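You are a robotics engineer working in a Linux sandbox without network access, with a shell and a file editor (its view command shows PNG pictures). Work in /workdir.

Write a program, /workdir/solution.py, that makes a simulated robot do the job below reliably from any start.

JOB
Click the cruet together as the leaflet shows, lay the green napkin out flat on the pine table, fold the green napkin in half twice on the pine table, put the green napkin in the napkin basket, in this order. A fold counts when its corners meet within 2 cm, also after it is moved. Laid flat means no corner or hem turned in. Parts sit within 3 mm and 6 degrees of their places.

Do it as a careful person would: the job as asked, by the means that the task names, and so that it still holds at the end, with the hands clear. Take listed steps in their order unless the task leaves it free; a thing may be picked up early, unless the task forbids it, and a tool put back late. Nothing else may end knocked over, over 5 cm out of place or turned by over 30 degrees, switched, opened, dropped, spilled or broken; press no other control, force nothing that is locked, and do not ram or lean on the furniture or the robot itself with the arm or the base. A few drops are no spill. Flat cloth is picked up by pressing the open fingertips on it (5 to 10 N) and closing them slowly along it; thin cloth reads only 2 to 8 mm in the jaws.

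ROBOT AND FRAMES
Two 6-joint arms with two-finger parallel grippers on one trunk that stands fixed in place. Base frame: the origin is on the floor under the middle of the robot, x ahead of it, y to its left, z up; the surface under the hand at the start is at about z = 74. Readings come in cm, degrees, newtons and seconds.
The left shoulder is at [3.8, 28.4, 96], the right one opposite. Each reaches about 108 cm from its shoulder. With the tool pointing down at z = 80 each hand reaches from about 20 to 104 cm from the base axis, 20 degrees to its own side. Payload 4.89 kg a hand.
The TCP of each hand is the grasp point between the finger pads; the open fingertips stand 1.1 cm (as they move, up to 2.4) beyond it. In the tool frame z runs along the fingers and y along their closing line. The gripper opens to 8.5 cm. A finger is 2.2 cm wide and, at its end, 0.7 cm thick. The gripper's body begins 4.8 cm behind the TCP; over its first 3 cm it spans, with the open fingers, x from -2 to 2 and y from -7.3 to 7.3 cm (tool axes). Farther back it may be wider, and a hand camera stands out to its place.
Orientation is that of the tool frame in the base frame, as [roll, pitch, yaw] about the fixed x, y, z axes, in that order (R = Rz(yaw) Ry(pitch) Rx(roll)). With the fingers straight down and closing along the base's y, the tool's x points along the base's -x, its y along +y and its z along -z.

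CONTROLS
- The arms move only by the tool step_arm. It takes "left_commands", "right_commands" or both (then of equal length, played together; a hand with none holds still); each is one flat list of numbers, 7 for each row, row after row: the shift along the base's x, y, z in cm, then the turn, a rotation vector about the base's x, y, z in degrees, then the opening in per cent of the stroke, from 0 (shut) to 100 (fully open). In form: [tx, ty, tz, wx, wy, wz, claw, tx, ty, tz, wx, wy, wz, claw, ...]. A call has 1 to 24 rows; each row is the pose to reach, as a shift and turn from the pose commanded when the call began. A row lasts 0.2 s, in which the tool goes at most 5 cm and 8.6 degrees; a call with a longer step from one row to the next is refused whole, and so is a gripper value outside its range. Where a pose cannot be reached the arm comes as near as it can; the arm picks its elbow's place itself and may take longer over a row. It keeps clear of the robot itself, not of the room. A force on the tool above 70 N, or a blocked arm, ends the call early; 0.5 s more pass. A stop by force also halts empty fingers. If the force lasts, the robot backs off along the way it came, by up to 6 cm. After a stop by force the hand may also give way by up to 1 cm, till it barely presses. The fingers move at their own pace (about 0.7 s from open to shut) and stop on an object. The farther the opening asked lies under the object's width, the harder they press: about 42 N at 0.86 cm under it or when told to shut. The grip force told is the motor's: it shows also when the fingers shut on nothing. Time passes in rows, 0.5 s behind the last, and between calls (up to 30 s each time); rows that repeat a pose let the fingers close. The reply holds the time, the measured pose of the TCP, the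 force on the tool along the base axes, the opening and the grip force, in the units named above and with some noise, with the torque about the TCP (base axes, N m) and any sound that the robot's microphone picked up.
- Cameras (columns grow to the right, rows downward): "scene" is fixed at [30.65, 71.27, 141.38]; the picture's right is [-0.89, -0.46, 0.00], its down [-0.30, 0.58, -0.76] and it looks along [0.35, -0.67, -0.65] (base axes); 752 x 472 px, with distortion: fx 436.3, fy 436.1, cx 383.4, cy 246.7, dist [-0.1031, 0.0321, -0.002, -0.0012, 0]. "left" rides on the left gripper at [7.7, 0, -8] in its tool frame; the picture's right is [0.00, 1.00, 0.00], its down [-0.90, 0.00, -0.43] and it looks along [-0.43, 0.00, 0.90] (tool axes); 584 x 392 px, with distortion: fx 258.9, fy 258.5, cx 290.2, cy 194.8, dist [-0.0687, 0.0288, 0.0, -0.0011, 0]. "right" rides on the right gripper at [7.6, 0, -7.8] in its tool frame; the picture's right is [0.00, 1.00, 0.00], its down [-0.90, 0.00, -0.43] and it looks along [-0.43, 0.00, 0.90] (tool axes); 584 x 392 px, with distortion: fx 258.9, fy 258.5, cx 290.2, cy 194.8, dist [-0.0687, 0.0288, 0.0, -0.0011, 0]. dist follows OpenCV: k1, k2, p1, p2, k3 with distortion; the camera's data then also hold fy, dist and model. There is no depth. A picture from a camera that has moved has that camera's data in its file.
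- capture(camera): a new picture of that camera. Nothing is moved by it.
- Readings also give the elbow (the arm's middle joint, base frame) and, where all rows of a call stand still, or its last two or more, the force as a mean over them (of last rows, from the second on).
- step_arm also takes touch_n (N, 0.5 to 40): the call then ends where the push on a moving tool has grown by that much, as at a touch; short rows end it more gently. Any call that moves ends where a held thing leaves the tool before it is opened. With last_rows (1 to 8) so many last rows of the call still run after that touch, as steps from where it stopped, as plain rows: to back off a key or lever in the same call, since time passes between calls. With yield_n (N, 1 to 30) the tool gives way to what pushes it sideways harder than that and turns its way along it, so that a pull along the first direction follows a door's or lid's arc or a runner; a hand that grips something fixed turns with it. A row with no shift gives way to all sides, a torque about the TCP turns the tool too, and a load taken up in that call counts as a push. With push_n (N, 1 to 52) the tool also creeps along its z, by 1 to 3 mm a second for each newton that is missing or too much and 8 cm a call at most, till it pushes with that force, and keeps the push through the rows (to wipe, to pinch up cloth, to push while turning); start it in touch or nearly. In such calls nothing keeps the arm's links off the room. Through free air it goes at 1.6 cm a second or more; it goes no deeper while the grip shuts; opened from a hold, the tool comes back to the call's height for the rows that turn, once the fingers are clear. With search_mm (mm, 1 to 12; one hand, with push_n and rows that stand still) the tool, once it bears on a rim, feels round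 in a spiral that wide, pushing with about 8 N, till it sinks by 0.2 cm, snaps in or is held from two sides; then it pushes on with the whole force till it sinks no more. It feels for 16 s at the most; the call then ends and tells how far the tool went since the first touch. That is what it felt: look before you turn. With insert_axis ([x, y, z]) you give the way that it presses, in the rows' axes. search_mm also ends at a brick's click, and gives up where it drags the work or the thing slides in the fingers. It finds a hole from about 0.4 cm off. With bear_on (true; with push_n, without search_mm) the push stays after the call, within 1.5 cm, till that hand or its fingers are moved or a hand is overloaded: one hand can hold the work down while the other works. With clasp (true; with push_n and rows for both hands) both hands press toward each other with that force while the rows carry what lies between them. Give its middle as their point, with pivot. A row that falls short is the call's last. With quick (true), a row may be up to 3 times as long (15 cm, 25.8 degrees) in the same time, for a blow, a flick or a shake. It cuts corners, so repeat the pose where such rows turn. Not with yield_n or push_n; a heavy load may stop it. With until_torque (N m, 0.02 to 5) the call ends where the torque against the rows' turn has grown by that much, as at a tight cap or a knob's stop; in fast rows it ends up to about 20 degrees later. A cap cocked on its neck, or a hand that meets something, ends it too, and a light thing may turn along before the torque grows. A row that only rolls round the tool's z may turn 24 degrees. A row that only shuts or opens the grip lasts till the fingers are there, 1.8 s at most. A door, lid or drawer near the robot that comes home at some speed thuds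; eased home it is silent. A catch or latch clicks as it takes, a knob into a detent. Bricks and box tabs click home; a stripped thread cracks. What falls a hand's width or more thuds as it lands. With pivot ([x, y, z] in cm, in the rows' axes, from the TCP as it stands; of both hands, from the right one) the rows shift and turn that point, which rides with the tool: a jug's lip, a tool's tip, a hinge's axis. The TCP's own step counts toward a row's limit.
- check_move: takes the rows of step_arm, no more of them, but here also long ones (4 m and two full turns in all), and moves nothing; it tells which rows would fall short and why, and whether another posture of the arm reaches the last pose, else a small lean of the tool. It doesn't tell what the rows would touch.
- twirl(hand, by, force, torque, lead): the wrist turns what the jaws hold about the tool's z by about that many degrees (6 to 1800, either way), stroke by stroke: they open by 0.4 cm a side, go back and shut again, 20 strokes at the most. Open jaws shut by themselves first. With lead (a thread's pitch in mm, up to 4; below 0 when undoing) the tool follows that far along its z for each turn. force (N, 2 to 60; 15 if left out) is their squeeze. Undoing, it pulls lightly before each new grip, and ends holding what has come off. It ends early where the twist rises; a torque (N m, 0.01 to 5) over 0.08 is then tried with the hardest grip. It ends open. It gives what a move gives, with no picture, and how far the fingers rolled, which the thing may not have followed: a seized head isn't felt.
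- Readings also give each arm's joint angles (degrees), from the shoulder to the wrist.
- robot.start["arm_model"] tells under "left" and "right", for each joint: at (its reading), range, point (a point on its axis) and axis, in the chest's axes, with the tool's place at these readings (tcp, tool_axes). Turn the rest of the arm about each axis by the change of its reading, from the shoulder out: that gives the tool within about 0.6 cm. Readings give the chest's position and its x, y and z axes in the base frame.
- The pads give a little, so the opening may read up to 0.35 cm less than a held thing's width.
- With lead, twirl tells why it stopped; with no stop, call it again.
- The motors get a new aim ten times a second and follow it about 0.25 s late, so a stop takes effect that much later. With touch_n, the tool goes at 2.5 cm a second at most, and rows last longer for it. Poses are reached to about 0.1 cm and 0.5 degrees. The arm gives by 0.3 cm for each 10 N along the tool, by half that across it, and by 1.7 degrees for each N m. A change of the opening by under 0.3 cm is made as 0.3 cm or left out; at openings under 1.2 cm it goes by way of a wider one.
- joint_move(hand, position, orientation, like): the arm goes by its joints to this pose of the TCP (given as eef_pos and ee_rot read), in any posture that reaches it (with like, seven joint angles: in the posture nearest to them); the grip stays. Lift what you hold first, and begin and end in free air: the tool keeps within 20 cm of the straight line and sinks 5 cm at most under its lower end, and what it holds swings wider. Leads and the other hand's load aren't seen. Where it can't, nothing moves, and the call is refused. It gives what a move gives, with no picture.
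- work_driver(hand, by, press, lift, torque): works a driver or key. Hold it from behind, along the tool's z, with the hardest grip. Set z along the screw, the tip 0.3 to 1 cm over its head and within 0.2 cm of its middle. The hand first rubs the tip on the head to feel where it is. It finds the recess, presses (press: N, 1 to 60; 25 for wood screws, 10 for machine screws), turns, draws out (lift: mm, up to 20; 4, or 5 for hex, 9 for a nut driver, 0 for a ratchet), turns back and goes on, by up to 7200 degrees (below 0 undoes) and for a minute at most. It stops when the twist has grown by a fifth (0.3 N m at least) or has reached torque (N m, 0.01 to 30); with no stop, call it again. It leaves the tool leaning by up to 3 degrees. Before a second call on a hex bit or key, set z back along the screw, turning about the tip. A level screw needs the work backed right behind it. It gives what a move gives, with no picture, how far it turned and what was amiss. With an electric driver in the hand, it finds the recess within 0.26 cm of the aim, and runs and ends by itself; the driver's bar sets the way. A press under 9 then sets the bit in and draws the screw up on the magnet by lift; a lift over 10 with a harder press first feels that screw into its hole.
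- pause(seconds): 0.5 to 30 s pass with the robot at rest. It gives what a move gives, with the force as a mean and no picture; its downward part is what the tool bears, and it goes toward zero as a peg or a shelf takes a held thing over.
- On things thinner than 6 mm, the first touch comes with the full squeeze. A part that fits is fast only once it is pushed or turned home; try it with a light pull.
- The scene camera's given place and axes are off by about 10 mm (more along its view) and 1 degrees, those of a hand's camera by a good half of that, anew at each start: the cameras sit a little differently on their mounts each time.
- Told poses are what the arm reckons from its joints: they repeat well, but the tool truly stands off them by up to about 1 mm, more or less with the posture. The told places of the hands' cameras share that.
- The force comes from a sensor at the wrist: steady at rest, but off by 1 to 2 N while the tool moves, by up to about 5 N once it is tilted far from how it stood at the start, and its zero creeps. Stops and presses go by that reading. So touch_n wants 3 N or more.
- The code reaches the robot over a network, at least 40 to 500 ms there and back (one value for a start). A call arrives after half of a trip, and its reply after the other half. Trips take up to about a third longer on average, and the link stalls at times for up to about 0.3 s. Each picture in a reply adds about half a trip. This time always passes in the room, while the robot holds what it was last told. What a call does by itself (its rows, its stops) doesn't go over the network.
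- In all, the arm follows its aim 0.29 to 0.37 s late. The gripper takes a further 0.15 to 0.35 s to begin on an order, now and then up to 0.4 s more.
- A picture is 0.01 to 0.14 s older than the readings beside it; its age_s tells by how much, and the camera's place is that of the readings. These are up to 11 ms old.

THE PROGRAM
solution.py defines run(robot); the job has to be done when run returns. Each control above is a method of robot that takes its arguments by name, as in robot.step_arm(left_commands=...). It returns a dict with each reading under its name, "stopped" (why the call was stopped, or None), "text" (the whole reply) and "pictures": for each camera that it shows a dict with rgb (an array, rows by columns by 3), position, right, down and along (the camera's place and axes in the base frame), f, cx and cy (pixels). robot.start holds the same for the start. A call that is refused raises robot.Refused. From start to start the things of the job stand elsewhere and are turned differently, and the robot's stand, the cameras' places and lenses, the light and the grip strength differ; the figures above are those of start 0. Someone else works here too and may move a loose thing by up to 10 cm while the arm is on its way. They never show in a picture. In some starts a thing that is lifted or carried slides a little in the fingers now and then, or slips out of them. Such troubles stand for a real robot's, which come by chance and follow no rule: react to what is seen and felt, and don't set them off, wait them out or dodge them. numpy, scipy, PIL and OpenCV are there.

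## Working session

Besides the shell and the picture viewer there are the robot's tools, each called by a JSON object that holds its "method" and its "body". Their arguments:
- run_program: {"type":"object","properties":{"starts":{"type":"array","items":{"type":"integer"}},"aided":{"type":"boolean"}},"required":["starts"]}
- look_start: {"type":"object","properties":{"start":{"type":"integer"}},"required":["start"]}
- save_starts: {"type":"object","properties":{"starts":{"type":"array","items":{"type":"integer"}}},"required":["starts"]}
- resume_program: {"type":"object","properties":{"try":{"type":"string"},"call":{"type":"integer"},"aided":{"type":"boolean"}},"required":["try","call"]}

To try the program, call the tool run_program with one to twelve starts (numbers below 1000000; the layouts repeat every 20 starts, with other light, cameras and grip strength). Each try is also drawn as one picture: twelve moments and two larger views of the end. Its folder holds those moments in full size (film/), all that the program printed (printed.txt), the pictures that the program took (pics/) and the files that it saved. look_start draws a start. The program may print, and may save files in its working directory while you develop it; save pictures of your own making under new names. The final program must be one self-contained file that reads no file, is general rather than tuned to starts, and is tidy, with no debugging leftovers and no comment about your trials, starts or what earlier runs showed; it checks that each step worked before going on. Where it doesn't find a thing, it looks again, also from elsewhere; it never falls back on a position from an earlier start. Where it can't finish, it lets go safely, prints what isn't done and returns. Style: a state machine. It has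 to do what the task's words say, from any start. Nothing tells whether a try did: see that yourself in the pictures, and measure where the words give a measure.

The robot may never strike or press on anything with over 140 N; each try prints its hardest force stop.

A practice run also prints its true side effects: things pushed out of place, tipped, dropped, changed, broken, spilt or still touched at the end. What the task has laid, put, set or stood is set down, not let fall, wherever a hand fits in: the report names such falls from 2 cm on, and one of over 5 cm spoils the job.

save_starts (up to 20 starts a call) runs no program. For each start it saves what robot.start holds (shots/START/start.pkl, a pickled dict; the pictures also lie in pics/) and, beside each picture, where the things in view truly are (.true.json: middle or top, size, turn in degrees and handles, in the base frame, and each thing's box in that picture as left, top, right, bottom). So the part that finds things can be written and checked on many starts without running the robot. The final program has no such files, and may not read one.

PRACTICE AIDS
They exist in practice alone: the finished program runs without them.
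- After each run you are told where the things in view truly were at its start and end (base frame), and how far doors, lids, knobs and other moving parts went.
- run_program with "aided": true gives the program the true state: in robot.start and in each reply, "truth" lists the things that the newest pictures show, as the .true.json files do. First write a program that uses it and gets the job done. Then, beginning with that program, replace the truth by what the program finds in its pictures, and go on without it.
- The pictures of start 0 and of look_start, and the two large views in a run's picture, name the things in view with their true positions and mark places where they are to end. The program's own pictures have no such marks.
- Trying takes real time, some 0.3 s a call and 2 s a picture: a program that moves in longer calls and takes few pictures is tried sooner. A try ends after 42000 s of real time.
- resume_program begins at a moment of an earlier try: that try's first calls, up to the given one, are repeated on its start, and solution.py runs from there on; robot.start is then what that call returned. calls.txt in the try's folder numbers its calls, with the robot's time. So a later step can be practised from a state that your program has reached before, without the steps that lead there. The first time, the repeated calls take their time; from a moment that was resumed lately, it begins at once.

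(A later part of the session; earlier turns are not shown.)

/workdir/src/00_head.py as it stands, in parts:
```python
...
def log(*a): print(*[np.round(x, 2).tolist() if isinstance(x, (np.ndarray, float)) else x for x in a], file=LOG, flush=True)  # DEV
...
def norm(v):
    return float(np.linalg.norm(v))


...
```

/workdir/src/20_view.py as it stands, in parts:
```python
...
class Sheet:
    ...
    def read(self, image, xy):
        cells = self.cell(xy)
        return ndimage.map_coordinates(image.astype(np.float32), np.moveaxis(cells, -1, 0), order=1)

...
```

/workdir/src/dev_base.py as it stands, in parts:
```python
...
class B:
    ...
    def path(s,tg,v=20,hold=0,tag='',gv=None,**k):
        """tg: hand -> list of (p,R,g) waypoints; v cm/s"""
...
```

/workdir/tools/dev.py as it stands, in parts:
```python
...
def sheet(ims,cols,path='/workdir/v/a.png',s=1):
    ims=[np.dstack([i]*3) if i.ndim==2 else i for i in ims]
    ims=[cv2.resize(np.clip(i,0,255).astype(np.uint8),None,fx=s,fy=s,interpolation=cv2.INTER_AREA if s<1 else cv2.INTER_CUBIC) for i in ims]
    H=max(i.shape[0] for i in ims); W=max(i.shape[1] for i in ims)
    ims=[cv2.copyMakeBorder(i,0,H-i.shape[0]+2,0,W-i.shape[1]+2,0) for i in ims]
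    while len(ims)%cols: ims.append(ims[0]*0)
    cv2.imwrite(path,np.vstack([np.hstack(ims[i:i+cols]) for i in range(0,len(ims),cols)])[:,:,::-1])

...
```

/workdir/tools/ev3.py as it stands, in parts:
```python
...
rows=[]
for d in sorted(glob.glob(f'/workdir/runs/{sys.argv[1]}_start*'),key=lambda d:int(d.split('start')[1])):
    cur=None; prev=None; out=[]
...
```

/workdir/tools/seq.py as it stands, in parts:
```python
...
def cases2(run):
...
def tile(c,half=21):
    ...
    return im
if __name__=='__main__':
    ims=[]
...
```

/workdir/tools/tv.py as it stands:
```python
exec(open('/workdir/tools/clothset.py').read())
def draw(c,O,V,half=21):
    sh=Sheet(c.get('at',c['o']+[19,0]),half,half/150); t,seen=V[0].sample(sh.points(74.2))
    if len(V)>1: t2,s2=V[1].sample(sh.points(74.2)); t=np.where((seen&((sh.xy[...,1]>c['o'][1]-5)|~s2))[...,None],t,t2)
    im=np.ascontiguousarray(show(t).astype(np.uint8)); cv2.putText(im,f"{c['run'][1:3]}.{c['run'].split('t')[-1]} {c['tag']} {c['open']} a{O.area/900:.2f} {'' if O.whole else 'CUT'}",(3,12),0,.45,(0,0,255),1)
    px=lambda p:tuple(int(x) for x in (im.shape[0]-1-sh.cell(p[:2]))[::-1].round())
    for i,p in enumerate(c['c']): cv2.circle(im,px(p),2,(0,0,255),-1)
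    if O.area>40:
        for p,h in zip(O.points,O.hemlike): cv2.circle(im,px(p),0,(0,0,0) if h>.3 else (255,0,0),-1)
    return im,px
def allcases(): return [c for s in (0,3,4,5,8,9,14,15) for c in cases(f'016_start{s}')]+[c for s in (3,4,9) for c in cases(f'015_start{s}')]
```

View /workdir/v/a.png

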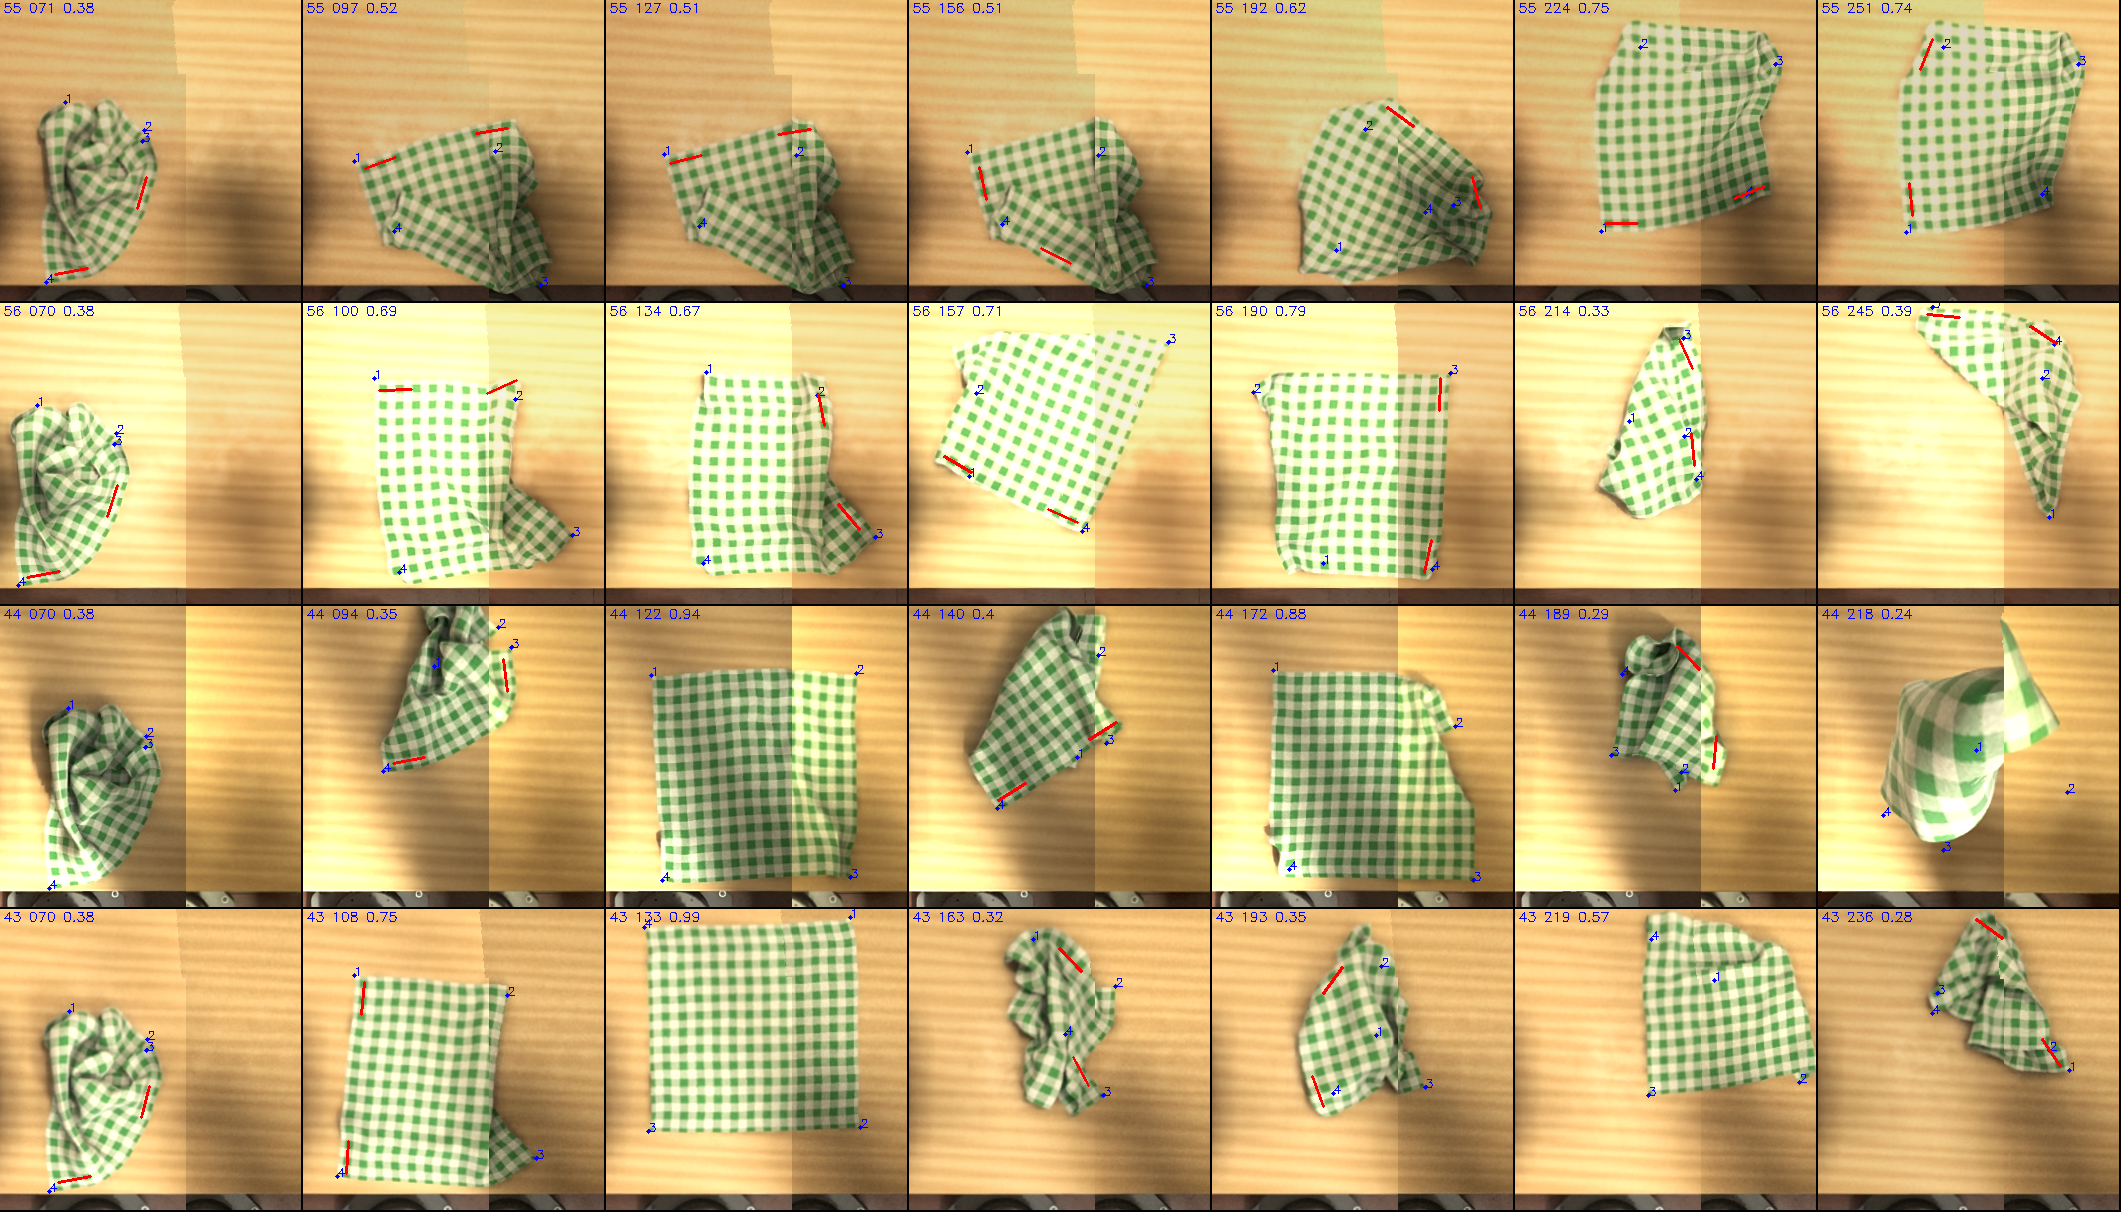

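```bash
cd /workdir; awk '/^LAY 1/{c=1} /^LAY 2/{exit} c' runs/023_start55/log.txt | grep -v "^box\|pic" | cut -c1-170 | head -30; grep -n "GRIPS" runs/023_start55/log.txt; grep "NAP seen" runs/023_start55/log.txt | cut -c1-120
```

```text
LAY 1 A (3.2, 4.5) 2
#80 t=143.6 l [51.72, 11.23, 88.25] F[0.4, 0.2, 0.6] w4.52 g0.1 r [60.12, -17.8, 88.23] F[0.2, 1.2, -0.1] w4.48 g0.1   
#81 t=145.4 l [53.6, 4.45, 81.14] F[0.1, -0.3, 0.7] w4.52 g0.0 r [58.15, -11.02, 81.16] F[0.2, 0.2, -0.1] w4.48 g0.0   
#82 t=148.0 l [53.7, 4.46, 76.99] F[0.4, 0.2, 0.9] w4.52 g0.1 r [58.18, -11.01, 77.01] F[-0.1, -0.2, 0.2] w4.48 g0.0 touch_n  
#83 t=149.7 l [53.68, 4.47, 76.38] F[-0.4, -0.7, 1.2] w4.52 g0.1 r [58.19, -11.08, 76.37] F[0.4, 0.4, 4.4] w4.52 g0.5 push_n  
#84 t=154.2 l [53.73, 4.39, 76.57] F[1.4, -4.4, 6.4] w0.36 g1.2 r [58.17, -10.94, 76.55] F[-3.0, 4.4, 6.5] w0.56 g2.6 push_n  
#85 t=155.6 l [53.73, 4.44, 76.54] F[1.1, -3.7, 5.3] w0.0 g29.9 r [58.13, -10.91, 76.54] F[-0.8, 5.0, 6.1] w0.2 g36.6   
#86 t=156.6 l [53.72, 4.45, 77.1] F[0.1, -0.9, 0.8] w0.0 g29.8 r [58.02, -10.95, 77.11] F[0.1, 0.0, -0.7] w0.2 g37.2  stopped in row 3 (left hand): the held thing left th
PINCH {'left': 0.0, 'right': 0.2} [29.8, 37.2]
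#87 t=158.2 l [53.62, 4.56, 79.1] F[-0.1, -0.4, 0.0] w5.0 g0.0   
#88 t=159.9 l [53.67, 4.55, 76.91] F[0.2, -0.3, 0.9] w5.0 g0.2 touch_n  
#89 t=161.3 l [53.67, 4.55, 76.39] F[0.3, -0.1, 0.6] w5.0 g0.2 push_n  
#90 t=164.5 l [53.76, 4.43, 76.54] F[2.4, -3.1, 6.2] w0.43 g1.3 push_n  
#91 t=165.9 l [53.8, 4.41, 76.51] F[0.9, -3.0, 6.5] w0.0 g29.9   
#92 t=166.9 l [53.7, 4.44, 77.12] F[0.1, -0.6, 0.4] w0.0 g30.0  stopped in row 3 (left hand): the held thing left the tool; the commanded p 
PINCH {'left': 0.0} [30.0]
#93 t=168.7 l [53.67, 4.53, 79.03] F[0.6, -0.4, -0.2] w5.47 g0.0   
#94 t=170.5 l [53.66, 4.51, 76.74] F[0.0, -0.2, 0.7] w5.47 g0.1 touch_n  
#95 t=171.9 l [53.68, 4.59, 76.21] F[0.5, -0.3, 1.2] w5.47 g0.7 push_n  
#96 t=174.7 l [53.74, 4.41, 76.53] F[2.4, -4.1, 6.5] w0.56 g1.9 push_n  
#97 t=176.1 l [53.72, 4.48, 76.52] F[1.1, -3.4, 6.4] w0.0 g26.3   
#98 t=177.1 l [53.67, 4.61, 77.11] F[-0.3, -0.5, 0.1] w0.0 g26.1  stopped in row 3 (left hand): the held thing left the tool; the commanded p 
PINCH {'left': 0.0} [26.1]
#99 t=178.6 l [53.67, 4.52, 78.89] F[0.1, -0.7, 1.0] w6.01 g0.0   
#100 t=180.4 l [53.67, 4.52, 78.88] F[0.0, -0.7, 0.7] w6.01 g0.1 r [58.0, -10.94, 77.13] F[0.4, 0.3, -0.2] w2.0 g0.1   
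#101 t=182.2 l [53.62, 4.47, 86.9] F[-0.3, -0.4, -0.1] w6.01 g0.1 r [57.97, -10.96, 85.15] F[-0.3, 0.4, -0.3] w2.0 g0.0   
#102 t=184.4 l [54.5, 6.37, 105.39] F[-0.3, -0.6, 0.9] w8.48 g0.0 r [54.56, -17.68, 105.39] F[-0.1, 1.3, -0.4] w8.53 g0.1   
NAP seen [[18.4, 12.9, 0.1], [18.3, -5.6, 0.1], [0.1, -12.2, 0.1], [8.3, 8.0, 0.6]] top 4.8 open 0.51 d [11.2, 16.9, 18.5, 19.4, 21.8, 31.1] lane [36.5, -5.65]
STATE check_flat
FLAT? 0.48 [21.6, 20.53] sides [22.48, 23.16, 20.98, 12.18] off [6.36, 6.06, 5.03, 13.84] ang [147.0, 138.0, 112.0, 131.0]
90:GRIPS 27.52 0.78 0.0 [[2.1, 11.1, 10], [13.1, 1.2, 75]]
121:GRIPS 34.6 0.3 1.0 [[17.2, 10.2, 20], [21.7, -5.4, 9]]
157:GRIPS 33.15 0.0 1.0 [[17.7, 9.9, 14], [21.6, -5.3, 10]]
193:GRIPS 25.77 0.99 0.0 [[14.4, 10.7, -77], [4.2, 0.5, -28]]
238:GRIPS 22.13 0.11 0.0 [[23.7, -5.3, -37], [13.1, -16.0, -76]]
280:GRIPS 39.29 0.98 0.83 [[8.8, 6.1, 0], [13.1, -11.8, 22]]
316:GRIPS 34.25 0.48 0.95 [[12.2, 8.0, 95], [32.5, 5.9, 69]]
NAP seen [[25.7, 11.9, 1.0], [21.8, 0.9, 0.1], [20.3, 1.1, 3.2], [0.5, 14.6, 0.1]] top 5.2 open 0.38 d [3.4, 11.7, 12.3,
NAP seen [[17.4, 13.9, 0.1], [18.8, -5.9, 0.3], [0.1, -12.2, 0.1], [7.7, 8.3, 0.6]] top 4.8 open 0.52 d [11.2, 18.0, 19.
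NAP seen [[18.4, 12.9, 0.1], [18.3, -5.6, 0.1], [0.1, -12.2, 0.1], [8.3, 8.0, 0.6]] top 4.8 open 0.51 d [11.2, 16.9, 18.
NAP seen [[18.7, 12.9, 0.1], [18.3, -5.5, 0.4], [0.1, -12.2, 0.1], [8.6, 8.0, 0.6]] top 4.8 open 0.51 d [11.2, 16.6, 18.
NAP seen [[5.0, 3.6, 0.1], [22.0, -0.4, 0.2], [11.3, -12.8, 0.9], [10.3, -8.8, 0.4]] top 3.8 open 0.62 d [4.2, 13.5, 14.
NAP seen [[7.7, 9.0, 0.1], [33.4, 3.5, 0.1], [31.0, -15.4, 0.1], [12.9, -11.3, 0.5]] top 3.0 open 0.75 d [18.6, 19.1, 21
NAP seen [[7.5, 8.7, 0.1], [33.4, 3.5, 0.1], [31.1, -15.4, 0.1], [12.9, -10.4, 1.6]] top 2.9 open 0.74 d [18.9, 19.0, 19
NAP seen [[42.6, 8.5, 0.1], [34.3, -15.6, 0.2], [11.8, -17.5, 0.8], [13.5, 10.0, 0.1]] top 2.0 open 0.93 d [22.6, 25.5, 
NAP seen [[32.7, 12.5, 0.1], [15.2, 6.7, 0.1], [10.5, -2.4, 0.8], [25.4, -0.1, 1.6]] top 5.3 open 0.4 d [10.3, 12.4, 14.
```

```bash
cd /workdir; python3 tools/pin.py 021 022; cat src/x17.py | cut -c1-260 | head -60
```

```text
('021', '3.2', False) {'miss': 4, 'ok': 45, 'jam': 13}
('021', '3.2', True) {'ok': 172, 'miss': 9, 'jam': 16}
('022', '2.5', False) {'ok': 13}
('022', '2.5', True) {'ok': 29, 'miss': 13}
('022', '3.2', False) {'jam': 16, 'miss': 3, 'ok': 19}
('022', '3.2', True) {'ok': 60, 'miss': 10, 'jam': 6}
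('022', '4.6', False) {'ok': 15, 'jam': 6}
('022', '4.6', True) {'ok': 29, 'miss': 11, 'jam': 6}
ok 021 217 span z F | w1 F1 | w2 w3 g [ 4.52 76.36  2.1   0.48  7.    0.2   0.2  36.3 ]
ok 022 165 span z F | w1 F1 | w2 w3 g [ 4.56 76.32  8.3   0.52  7.3   0.2   0.2  36.6 ]
miss 021 13 span z F | w1 F1 | w2 w3 g [ 4.52 76.39  2.1   0.41  6.5   0.    0.   29.3 ]
miss 022 37 span z F | w1 F1 | w2 w3 g [ 4.52 76.4   8.4   0.48  6.9   0.    0.   29.  ]
jam 021 29 span z F | w1 F1 | w2 w3 g [ 4.55 76.37  2.4   0.67  7.4   0.64  0.49  5.6 ]
jam 022 34 span z F | w1 F1 | w2 w3 g [ 5.03 76.28  8.    0.63  7.2   0.63  0.48  4.45]
SKIP=470
KS=[0,3,4,5,7,8,9,14,15,16,18,19]
def variant(L):
    k=KS.index(L)
    return dict(k=k,n=0,on1=(0,2)[k%2],span=(7.5,8,6.5)[k%3],force=(8,8,10,6)[k%4] if k%3!=1 else 8,shallow=k in(2,7,9),height=(1,2.5)[k//2%2],lean=(0,15)[k//3%2],on2=(3,0,4)[k//4],
        stow=((1,5.5,-1),(.5,6,1),(-.8,6.5,0),(1.5,6.5,0))[(k+k//4)%4])
DR=dict(A=([(-4,33),(-4,5)],[(3,3),(29,2),(33,1)]),B=([(-3,33),(-3,17)],[(22,17),(31,5),(37,1)]),C=([(-3,33),(-3,9)],[(26,9),(33,3),(38,1)]),
  D=([(0,33),(0,29)],[(2,23),(28,4),(38,1)]),F=([(-2.5,33),(-2.5,2.5)],[(3,1.5),(35,1)]),E=([(40,32)],[(38,27),(26,12),(14,3),(5,1)]))
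def shots(n,tag):
    log('SHOT',tag)
    for h in HANDS: n.rig.note(n.rig.robot.capture(camera=h)); log('   pic',n.rig.robot._n,h)
def grip_at(self,index,sense):
    start,first,last=(self.points[(index+sense*steps)%len(self.points)] for steps in (0,4,24))
    way=unit(last-first); inward=sense*across(way); a0,span,i0=VAR['geo']
    for along,inside in sorted(product(a0+np.array((0,.6,1.2,1.8)),i0+np.array((0,.5,1,1.6))),key=sum):
        point=start+along*way+((first-start)@inward+inside)*inward
        if self.sheet.read(self.depth,np.array([point-span/2*way,point+span/2*way])).min()>.4: break
    return point,way
Outline.grip_at=grip_at
_hem=Napkin.hem_grips
def hem_grips(self):
    k,n=VAR['k'],VAR['n']
    VAR['geo']=(3.2,4.5,1.2) if n<1 else ((3.2,4.5,1.2),(2.5,3.6,1.2),(4.6,4.5,1.2))[(k+n//2)%3]
    ps=_hem(self)
    return ps and {h:p._replace(span=VAR['geo'][1]) for h,p in ps.items()}
Napkin.hem_grips=hem_grips
def lay_out(self,pinches):
    hands,rig=self.hands,self.rig; k,n=VAR['k'],VAR['n']; VAR['n']+=1
    d='BCDE'[k%4] if n==0 else 'ABCD'[(k//3+n)%4]
    if n==2 and k in(1,6): d='F'
    rel=(k+n)%2; pic=n in(2,3); log('LAY',n,d,VAR['geo'],rel)
    if not hands.take(pinches): return
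    if pic: shots(self,'pinched')
    st=lambda w:[(self.lane(x),z,90) for x,z in w]
    if not(hands.lead([(hands.centre,4,hands.angle),((hands.centre+self.lane(14))/2,24,hands.angle),(self.lane(12),33,90)],speed=18) and hands.stretch(SIZE-3)): return self.trail()
    if pic: shots(self,'hang')
    if not hands.lead(st(DR[d][0]),speed=15,hold=3): return self.trail()
    if d=='F':
        report(self,'down')
        for x in(12,22,26,29,32): hands.lead(st([(x,1.2)]),speed=12); report(self,f'at{x}')
        hands.lead(st([(35,1)]),speed=12)
    elif not hands.lead(st(DR[d][1]),speed=12): return self.trail()
    report(self,'held')
    out={h:at(SIDE[h]*heading(hands.angle),0) for h in HANDS}
    rig.move({h:[reaching(h,at(hands.tips(h)-rel*out[h],TABLE+.25),yaw_of(rig.aim[h].rot),level=True)] for h in HANDS},speed=4)
    rig.move({h:[Pose()] for h in HANDS},hold=2,push_n=7)
    if rel: rig.move({h:[Pose(rig.aim[h].pos+.9*out[h])] for h in HANDS},speed=3,push_n=7)
    if pic: shots(self,'pressed')
    sp={h:hands.pinches[h].span+1 for h in HANDS}
    rig.move({h:[Pose(rig.aim[h].pos+out[h]*sp[h]/2,None,sp[h])] for h in HANDS},jaw_speed=3.0,hold=2,push_n=7)
    if pic: shots(self,'opened')
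    hands.rise(HANDS)
Napkin.lay_out=lay_out
def check_flat(self):
    n=self.napkin; n.outline.flaws(); op=TRUTH['green napkin']['lies_open']; t=self.rig.reply['time']
    if op>.94 and (VAR['n']>=4 or t>300): return self.fold_once
    return self.lay_out
Job.check_flat=check_flat
```

```bash
cd /workdir; cat > tools/pin2.py <<'E'
# first-try pinches of lay_out: still on/off, distance of outer finger to nearest true corner
import sys,glob,re,collections,ast,numpy as np
R=[]
for run in sys.argv[1:]:
  for d in sorted(glob.glob(f'/workdir/runs/{run}_start*')):
    H=[]; G=None
    for l in open(d+'/log.txt'):
        if l.startswith('#'): H.append({m[0]:(eval(m[1]),eval(m[2]),float(m[3]),float(m[4]),'push_n' in l) for m in re.findall(r'([lr]) (\[.*?\]) F(\[.*?\]) w([\d.-]+) g([\d.-]+)',l)})
        elif l.startswith('NAP seen'): C=np.array(ast.literal_eval(l[l.index('[['):l.index(']]')+2])); o=np.array(ast.literal_eval(l.split('lane')[1].strip())); op=float(l.split('open')[1].split()[0])
        elif l.startswith('STATE'): G=None
        elif l.startswith('GRIPS'): G=ast.literal_eval(l[l.index('[['):].strip()); k=0; i0=len(H)
        elif l.startswith('PINCH') and G:
            for h in H[-1]:
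                seq=[x[h] for x in H[i0:] if h in x]; P=[x for x in seq if x[4]]
                if len(P)<2: continue
                a,b=P[:2]; g=G['lr'.index(h)]; u=np.array([-np.sin(np.radians(g[2])),np.cos(np.radians(g[2]))])
                if u@(np.array(g[:2])-G['rl'.index(h)][:2])<0: u=-u
                j=np.argmin(np.linalg.norm(C[:,:2]-g[:2],axis=1)); v=C[j,:2]-g[:2]
                R.append(dict(run=d[-11:],k=k,h=h,span=a[2],F0=a[1][2],still=np.linalg.norm(np.subtract(a[0],b[0])[:2])>1.2,c=j+1,cz=C[j,2],out=v@u-a[2]/2,lat=abs(v[0]*u[1]-v[1]*u[0]),res='miss' if seq[-1][2]<.025 else 'ok' if seq[-1][3]>10 else 'jam',op=op,w1=b[2],Fl=np.linalg.norm(b[1][:2])))
            k+=1; i0=len(H)
T=collections.defaultdict(collections.Counter)
for r in R:
    near=-1.5<r['out']<3 and r['lat']<2.6 and r['cz']<.35
    r['near']=near
    T[r['run'][:3],'corner' if near else 'other',r['still'],r['k']>0][r['res']]+=1
for k in sorted(T): print(k,dict(T[k]))
T=collections.defaultdict(list)
for r in R:
    if r['near'] and r['k']==0: T[r['c']%2,r['res']].append(r)
for k in sorted(T):
    print(k,len(T[k])); print('  ',' '.join(f"{r['out']:.1f}/{r['lat']:.1f}/{r['span']:.1f}{'s' if r['still'] else ''}" for r in sorted(T[k],key=lambda r:r['out'])))
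E
python3 tools/pin2.py 021 023; python3 tools/pin2.py 022
```

```text
('021', 'corner', np.False_, False) {'ok': 39, 'jam': 6, 'miss': 1}
('021', 'corner', np.False_, True) {'ok': 7, 'jam': 2, 'miss': 1}
('021', 'corner', np.True_, False) {'ok': 51, 'miss': 2}
('021', 'corner', np.True_, True) {'ok': 2}
('021', 'other', np.False_, False) {'ok': 53, 'miss': 5, 'jam': 10}
('021', 'other', np.False_, True) {'ok': 12, 'miss': 2, 'jam': 6}
('021', 'other', np.True_, False) {'ok': 29}
('023', 'corner', np.False_, False) {'ok': 19, 'miss': 7, 'jam': 1}
('023', 'corner', np.False_, True) {'ok': 5, 'miss': 6, 'jam': 1}
('023', 'corner', np.True_, False) {'miss': 7, 'ok': 58}
('023', 'corner', np.True_, True) {'miss': 6, 'ok': 4}
('023', 'other', np.False_, False) {'ok': 28, 'jam': 4, 'miss': 3}
('023', 'other', np.False_, True) {'ok': 7}
('023', 'other', np.True_, False) {'ok': 8, 'miss': 3}
('023', 'other', np.True_, True) {'ok': 3, 'miss': 1}
(np.int64(0), 'jam') 6
   -0.9/0.2/4.5 1.0/0.6/4.5 1.2/1.0/4.5 1.3/0.9/4.5 1.4/1.0/4.5 1.5/1.1/4.5
(np.int64(0), 'miss') 5
   0.8/1.3/4.0s 1.0/0.8/4.0 1.1/1.3/4.0s 1.1/1.2/4.5 1.1/0.9/4.5
(np.int64(0), 'ok') 91
   -1.3/1.9/4.5 -1.2/0.7/4.5 -0.9/2.3/4.0 -0.8/1.5/4.5 -0.6/1.9/4.6s -0.4/1.0/4.0s -0.2/0.3/4.5 -0.2/0.2/4.5 0.4/2.3/4.6 0.5/1.5/4.5 0.8/1.3/4.0s 0.8/1.2/4.6 0.8/1.3/4.0s 0.9/1.4/4.0s 0.9/1.2/4.6s 0.9/1.6/4.6s 0.9/1.4/4.5 0.9/1.6/4.5 1.0/1.1/4.6s 1.0/1.2/4.6 1.0/1.5/4.5 1.0/1.2/4.5s 1.0/1.2/4.5s 1.0/0.9/4.5s 1.0/0.9/4.5 1.0/1.3/4.6 1.0/1.5/4.5s 1.0/1.2/4.0s 1.0/1.3/4.5s 1.1/1.3/4.6s 1.1/1.3/4.5s 1.1/1.0/4.5 1.1/1.3/4.5s 1.1/1.1/4.6s 1.1/1.4/4.0s 1.1/1.1/4.5s 1.1/1.3/4.5s 1.1/1.2/4.5s 1.1/1.4/4.0s 1.2/1.3/4.5 1.2/1.5/4.5 1.2/1.1/4.6s 1.2/1.1/4.5s 1.2/1.3/4.6s 1.2/1.3/4.5s 1.2/1.3/4.5s 1.2/1.4/4.5s 1.2/1.6/4.5s 1.2/0.7/4.0s 1.3/0.9/4.5s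 1.3/1.1/4.6s 1.3/1.0/4.5 1.3/0.8/4.6 1.3/0.9/4.5s 1.3/1.4/4.5s 1.3/1.2/4.5s 1.3/1.2/4.6s 1.3/1.0/4.5s 1.3/1.0/4.6 1.3/1.0/4.5 1.3/0.9/4.5 1.4/1.0/4.5 1.4/1.3/4.5s 1.4/1.0/4.5 1.4/1.3/4.5s 1.4/1.0/4.5 1.4/1.0/4.5 1.4/0.8/4.0s 1.4/1.0/4.5 1.5/1.0/4.5 1.5/1.0/4.5 1.5/1.0/4.5 1.5/0.8/4.5 1.5/1.1/4.5 1.5/1.1/4.5 1.5/1.0/4.5s 1.5/1.0/4.5 1.6/0.9/4.6s 1.6/1.0/4.5 2.2/1.0/4.5s 2.3/1.2/4.6s 2.3/1.3/4.5s 2.4/1.4/4.5s 2.4/2.0/4.5s 2.4/1.0/4.6s 2.4/1.3/4.5 2.5/1.2/4.5s 2.6/1.1/4.5s 2.7/1.4/4.5s 2.8/0.9/4.5 2.9/1.7/4.0s
(np.int64(1), 'jam') 1
   2.4/1.3/4.6
(np.int64(1), 'miss') 12
   -0.6/1.1/4.5 0.7/1.4/4.0 0.7/1.2/4.0s 0.8/1.3/4.0s 0.8/1.5/4.0s 0.9/1.5/4.0s 0.9/1.1/4.0s 1.0/1.7/4.0 1.0/1.2/4.5s 1.1/1.5/4.5 1.2/1.3/4.5s 2.4/1.2/4.5
(np.int64(1), 'ok') 76
   -1.5/1.1/4.5 -0.9/1.9/4.5s -0.5/1.3/4.6 -0.4/0.9/4.5s 0.7/1.4/4.0s 0.7/1.1/4.5 0.7/1.3/4.0s 0.8/1.3/4.5s 0.8/1.3/4.1s 0.9/1.3/4.0s 0.9/0.9/4.5 0.9/1.4/4.0s 0.9/1.1/4.5 0.9/1.5/4.6s 0.9/1.5/4.0s 0.9/1.3/4.0s 1.0/1.1/4.5s 1.0/1.3/4.5s 1.0/1.2/4.5s 1.0/1.1/4.5 1.0/1.2/4.5s 1.0/1.2/4.5s 1.0/1.3/4.5 1.1/1.0/4.5 1.1/1.1/4.5s 1.1/1.6/4.6s 1.1/1.4/4.0s 1.1/1.1/4.5 1.1/1.2/4.5s 1.1/1.1/4.5s 1.1/1.3/4.5 1.1/1.1/4.0s 1.1/0.5/4.6 1.1/1.1/4.5s 1.1/1.1/4.5s 1.1/1.2/4.5s 1.2/0.8/4.5 1.2/1.2/4.5s 1.2/1.0/4.5s 1.2/1.1/4.5s 1.2/0.9/4.5s 1.2/1.1/4.5s 1.2/1.4/4.5s 1.2/0.6/4.6s 1.2/1.0/4.5 1.2/0.7/4.5s 1.2/0.7/4.5 1.2/1.1/4.5 1.2/0.7/4.5 1.2/1.2/4.5s 1.3/1.2/4.5s 1.3/0.9/4.6s 1.3/1.0/4.6 1.3/1.0/4.5s 1.3/1.2/4.5s 1.3/1.0/4.5s 1.3/1.1/4.5s 1.3/1.4/4.6s 1.3/0.9/4.5s 1.3/1.2/4.6s 1.4/1.3/4.5s 1.4/0.8/4.5 1.5/0.9/4.6s 1.5/1.3/4.6s 1.5/1.0/4.5s 1.7/1.0/4.6s 1.8/1.1/4.5 2.0/1.2/4.6s 2.1/1.2/4.6s 2.1/1.3/4.5s 2.2/1.3/4.5 2.3/1.4/4.5s 2.4/1.1/4.5s 2.4/1.1/4.5s 2.4/0.9/4.5s 2.7/1.4/4.5s
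('022', 'corner', np.False_, False) {'ok': 32, 'miss': 7, 'jam': 4}
('022', 'corner', np.False_, True) {'ok': 9, 'jam': 5, 'miss': 1}
('022', 'corner', np.True_, False) {'ok': 35, 'miss': 7}
('022', 'corner', np.True_, True) {'ok': 7}
('022', 'other', np.False_, False) {'ok': 37, 'miss': 14, 'jam': 8}
('022', 'other', np.False_, True) {'ok': 18, 'jam': 13, 'miss': 1}
('022', 'other', np.True_, False) {'miss': 6, 'ok': 14}
('022', 'other', np.True_, True) {'ok': 5, 'miss': 1, 'jam': 1}
(np.int64(0), 'jam') 3
   1.2/0.9/4.6 1.5/1.1/4.6 2.9/2.6/4.5
(np.int64(0), 'miss') 5
   -1.4/1.3/4.5 -0.9/1.3/4.6 -0.7/1.5/4.6 1.1/1.3/3.6s 1.1/1.4/3.7s
(np.int64(0), 'ok') 38
   0.6/1.5/3.7s 0.7/1.2/3.6 0.8/1.2/3.7s 0.8/1.4/4.6 0.9/1.2/3.7s 0.9/2.2/3.6 1.0/1.2/4.6 1.0/1.4/4.6s 1.0/1.2/4.5s 1.0/1.0/3.6s 1.1/1.2/4.5s 1.1/0.9/3.6s 1.2/1.1/4.6 1.2/1.0/4.6 1.2/1.2/4.5s 1.2/1.1/4.6s 1.3/0.9/4.5s 1.3/1.1/4.5s 1.3/1.0/4.6 1.3/1.0/4.6 1.4/1.0/4.6 1.4/1.0/4.6 1.4/1.0/4.6 1.4/0.2/4.6 1.5/0.9/4.6 1.5/1.0/4.5 1.6/1.1/4.5s 2.2/1.5/4.5 2.3/0.7/3.7s 2.3/1.4/4.6s 2.4/1.2/4.6 2.5/1.3/4.5 2.5/1.3/4.6 2.6/0.5/4.6 2.6/1.2/4.6s 2.6/1.2/4.6 2.6/0.9/4.5s 2.8/1.0/4.6s
(np.int64(1), 'jam') 1
   2.7/0.9/4.6
(np.int64(1), 'miss') 9
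   0.6/0.2/4.5 0.8/1.3/3.7 0.9/0.9/4.6 0.9/1.0/3.7s 1.0/1.3/3.7s 1.0/1.3/3.6s 1.1/1.3/3.6s 1.2/1.0/3.6s 2.6/1.3/4.6
(np.int64(1), 'ok') 29
   -1.2/0.2/4.6 0.8/1.1/3.6s 0.8/1.3/3.6s 0.9/1.5/4.6 0.9/1.2/3.6s 0.9/1.1/4.6 1.0/1.1/4.6s 1.0/1.0/4.6s 1.0/1.0/4.6 1.1/1.3/4.6s 1.1/1.1/4.6s 1.1/1.2/3.6s 1.1/1.2/4.5s 1.1/0.9/3.6s 1.1/1.4/4.5 1.1/1.4/4.6s 1.2/1.2/4.6 1.2/1.2/4.6 1.3/1.2/4.5s 1.3/1.1/4.5 1.5/0.6/3.7s 1.6/1.1/4.6s 2.4/1.2/4.6 2.4/0.9/4.6s 2.4/1.2/4.6 2.5/1.1/4.5s 2.6/1.0/4.6 2.7/1.4/4.5s 2.8/1.2/4.5
```

```bash
cd /workdir; cat > tools/flat.py <<'E'
# looks right after a lay with open>=thr: top view + FLAT? line
exec(open('/workdir/tools/seq.py').read().split("if __name__")[0])
thr=float(sys.argv[2]); ims=[]
for d in sorted(glob.glob(f'/workdir/runs/{sys.argv[1]}_start*')):
    run=os.path.basename(d); C=cases2(run); tags=[]; tag=''
    for l in open(d+'/log.txt'):
        if l.startswith('STATE') and 'check_flat' not in l: tag=l.split()[1]
        elif l.startswith('LAY'): p=l.split(); tag='L'+p[2]+p[3][1:-1]+'r'+p[-1]
        elif l.startswith('NAP held'): tag+='h'
        elif l.startswith('NAP seen'): tags.append([tag,'']); tag='smooth'
        elif l.startswith('FLAT?') and tags: tags[-1][1]=l[6:].strip()
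    for c,(t,f) in zip(C,tags):
        if c['open']>=thr and t.endswith('h'):
            c=dict(c,o=c['c'][:,:2].mean(0)-[19,0],grips=[]); im=tile(c,17.5); cv2.putText(im,t,(110,150),0,.6,(0,0,255),2); ims.append(im)
            s=np.linalg.norm(c['c']-np.roll(c['c'],1,0),axis=1).round(1)
            print(run[-2:],t,c['open'],'z',(c['c'][:,2]-74).round(1),'s',s,'|',f)
sheet(ims,7)
E
python3 tools/flat.py 023 0.95
```

```text
40 LB3.2r0h 0.99 z [0.1 0.1 0.1 0.1] s [28.5 29.2 29.7 28.2] | 0.94 [29.21, 28.99] sides [27.74, 29.25, 28.99, 28.16] off [0.51, 0.27, 0.81, 0.82] ang [115.0, 115.0, 112.0, 125.0]
40 smooth 0.99 z [0.1 0.1 0.1 0.1] s [28.9 29.1 29.2 28.6] | 0.94 [29.34, 28.67] sides [28.46, 28.2, 28.54, 28.78] off [0.71, 0.44, 0.26, 0.73] ang [121.0, 116.0, 117.0, 111.0]
43 LB2.7r1h 0.99 z [0.1 0.3 0.1 0.1] s [28.8 29.4 29.6 28.6] | 0.95 [29.17, 28.98] sides [28.93, 28.54, 28.3, 28.98] off [0.66, 0.25, 0.45, 0.38] ang [116.0, 110.0, 109.0, 111.0]
45 LA3.2r0h 0.99 z [0.1 2.6 0.1 0.1] s [29.3 28.  27.9 29.5] | 0.95 [29.14, 28.94] sides [27.49, 28.73, 29.22, 27.83] off [0.44, 0.25, 0.11, 2.1] ang [112.0, 114.0, 112.0, 161.0]
45 smooth 0.99 z [0.1 2.  0.1 0.1] s [29.2 29.2 29.  29.1] | 0.95 [29.2, 29.07] sides [28.88, 28.71, 28.65, 28.89] off [0.56, 0.19, 0.27, 0.59] ang [111.0, 121.0, 112.0, 124.0]
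45 LA2.7r0h 0.98 z [0.1 1.6 0.1 0.1] s [28.9 27.8 27.3 27.3] | 0.93 [29.14, 28.87] sides [28.96, 28.78, 26.81, 27.04] off [0.26, 1.66, 0.57, 2.49] ang [117.0, 103.0, 115.0, 155.0]
45 smooth 1.0 z [0.1 1.6 0.1 0.1] s [29.3 27.7 27.  28.7] | 0.95 [29.02, 29.29] sides [28.96, 29.0, 28.15, 26.72] off [0.2, 0.78, 0.41, 2.49] ang [112.0, 116.0, 122.0, 154.0]
47 LB3.2r1h 1.0 z [0.1 0.1 0.7 0.1] s [28.8 29.6 29.2 29.3] | 0.96 [29.31, 29.29] sides [28.79, 29.22, 28.5, 28.72] off [0.35, 0.3, 0.66, 0.33] ang [121.0, 111.0, 116.0, 117.0]
47 smooth 0.98 z [0.1 0.1 0.4 0.1] s [28.6 29.4 29.1 29.4] | 0.94 [28.94, 29.18] sides [28.66, 28.67, 28.05, 28.88] off [0.64, 0.52, 0.7, 0.24] ang [122.0, 120.0, 114.0, 121.0]
47 LB2.7r1h 0.97 z [0.1 0.1 0.5 0.1] s [26.8 29.4 28.6 29.2] | 0.92 [28.97, 28.3] sides [28.0, 28.99, 26.56, 28.77] off [0.88, 1.0, 1.51, 0.38] ang [120.0, 119.0, 115.0, 122.0]
47 LE3.2r1h 0.98 z [0.1 0.1 1.  1. ] s [29.  29.7 27.3 28. ] | 
48 LE3.2r2h 0.96 z [0.1 2.1 0.2 0.1] s [26.6 28.  28.2 26.7] | 0.92 [28.96, 28.68] sides [28.55, 27.69, 28.3, 26.13] off [1.49, 0.41, 1.91, 0.94] ang [116.0, 107.0, 141.0, 116.0]
48 smooth 0.98 z [0.1 1.9 0.2 0.1] s [27.6 28.9 28.3 26.4] | 0.94 [29.18, 28.92] sides [26.0, 28.47, 28.78, 29.0] off [0.89, 0.77, 0.36, 2.02] ang [116.0, 117.0, 108.0, 149.0]
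48 LA2.7r2h 0.95 z [0.1 0.1 0.5 0.1] s [29.2 27.3 26.  29.2] | 0.91 [28.52, 28.71] sides [28.78, 25.83, 26.94, 28.72] off [1.47, 2.48, 0.57, 0.65] ang [124.0, 126.0, 103.0, 124.0]
49 LB2.7r0h 0.95 z [0.1 0.1 0.1 0.1] s [28.3 29.2 28.7 27.8] | 0.92 [28.97, 28.43] sides [28.74, 27.77, 27.19, 28.71] off [0.91, 0.66, 1.12, 0.69] ang [124.0, 120.0, 103.0, 113.0]
49 smooth 0.98 z [0.1 0.1 0.1 0.1] s [28.7 28.8 28.9 29. ] | 0.94 [29.22, 28.78] sides [28.55, 27.98, 28.64, 28.47] off [0.71, 0.68, 0.24, 0.72] ang [128.0, 123.0, 123.0, 110.0]
49 LA3.2r0h 0.97 z [0.1 0.1 0.1 0.1] s [29.3 29.2 26.6 29.2] | 0.92 [28.71, 28.73] sides [28.64, 26.27, 28.93, 29.04] off [1.21, 1.38, 0.7, 0.67] ang [117.0, 120.0, 114.0, 120.0]
49 LA2.7r0h 0.97 z [0.1 0.1 0.1 0.1] s [29.2 28.7 27.9 29.1] | 
54 LB3.2r1h 0.98 z [0.2 0.1 0.1 0.1] s [28.4 28.3 29.7 29.6] | 0.94 [28.89, 29.02] sides [27.8, 29.16, 29.03, 27.99] off [0.48, 0.11, 0.44, 0.91] ang [120.0, 119.0, 114.0, 110.0]
54 smooth 0.99 z [0.1 0.1 0.1 0.1] s [29.1 28.6 29.3 29.3] | 0.95 [29.16, 28.82] sides [28.52, 28.96, 28.73, 28.29] off [0.32, 0.21, 0.47, 0.51] ang [117.0, 120.0, 114.0, 114.0]
54 LB3.2r1h 0.98 z [0.1 0.8 0.1 0.9] s [28.7 28.7 28.5 27.9] | 0.94 [29.1, 29.17] sides [28.25, 27.42, 28.18, 28.89] off [1.73, 0.47, 0.6, 0.07] ang [127.0, 126.0, 117.0, 111.0]
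56 LE2.7r0h 0.95 z [0.1 1.7 0.1 0.1] s [27.3 26.5 28.6 27.6] | 
58 LE4.4r1h 0.95 z [0.1 0.1 0.1 0.3] s [27.2 29.3 29.2 22.1] | 0.9 [28.74, 28.47] sides [24.68, 28.56, 28.73, 28.67] off [1.06, 0.41, 0.47, 3.15] ang [119.0, 105.0, 126.0, 138.0]
58 LB3.2r1h 0.99 z [0.1 0.1 0.1 0.1] s [29.3 29.2 29.8 29.2] | 0.96 [29.34, 29.2] sides [28.79, 29.49, 28.78, 28.76] off [0.18, 0.22, 0.31, 0.44] ang [119.0, 112.0, 122.0, 112.0]
59 LB2.7r2h 0.97 z [0.1 0.1 0.1 0.1] s [27.9 29.4 29.1 28.8] | 0.93 [29.0, 28.74] sides [28.73, 29.0, 27.57, 28.33] off [0.39, 0.72, 0.64, 0.55] ang [110.0, 123.0, 115.0, 119.0]
59 LA4.4r2h 0.97 z [0.1 0.1 0.1 0. ] s [26.2 29.5 29.6 25.8] | 0.93 [29.12, 28.72] sides [29.08, 29.01, 26.18, 27.62] off [0.37, 0.52, 2.27, 0.98] ang [112.0, 122.0, 144.0, 115.0]
59 LB2.7r2h 0.98 z [0.1 0.1 0.1 0.1] s [29.2 27.  27.7 29.1] | 0.94 [29.1, 29.21] sides [28.62, 27.23, 26.84, 28.48] off [0.31, 2.37, 0.73, 0.59] ang [114.0, 109.0, 117.0, 114.0]
59 LE4.4r2h 0.97 z [0.1 0.7 0.1 0.1] s [26.6 28.6 29.1 26.6] | 
```

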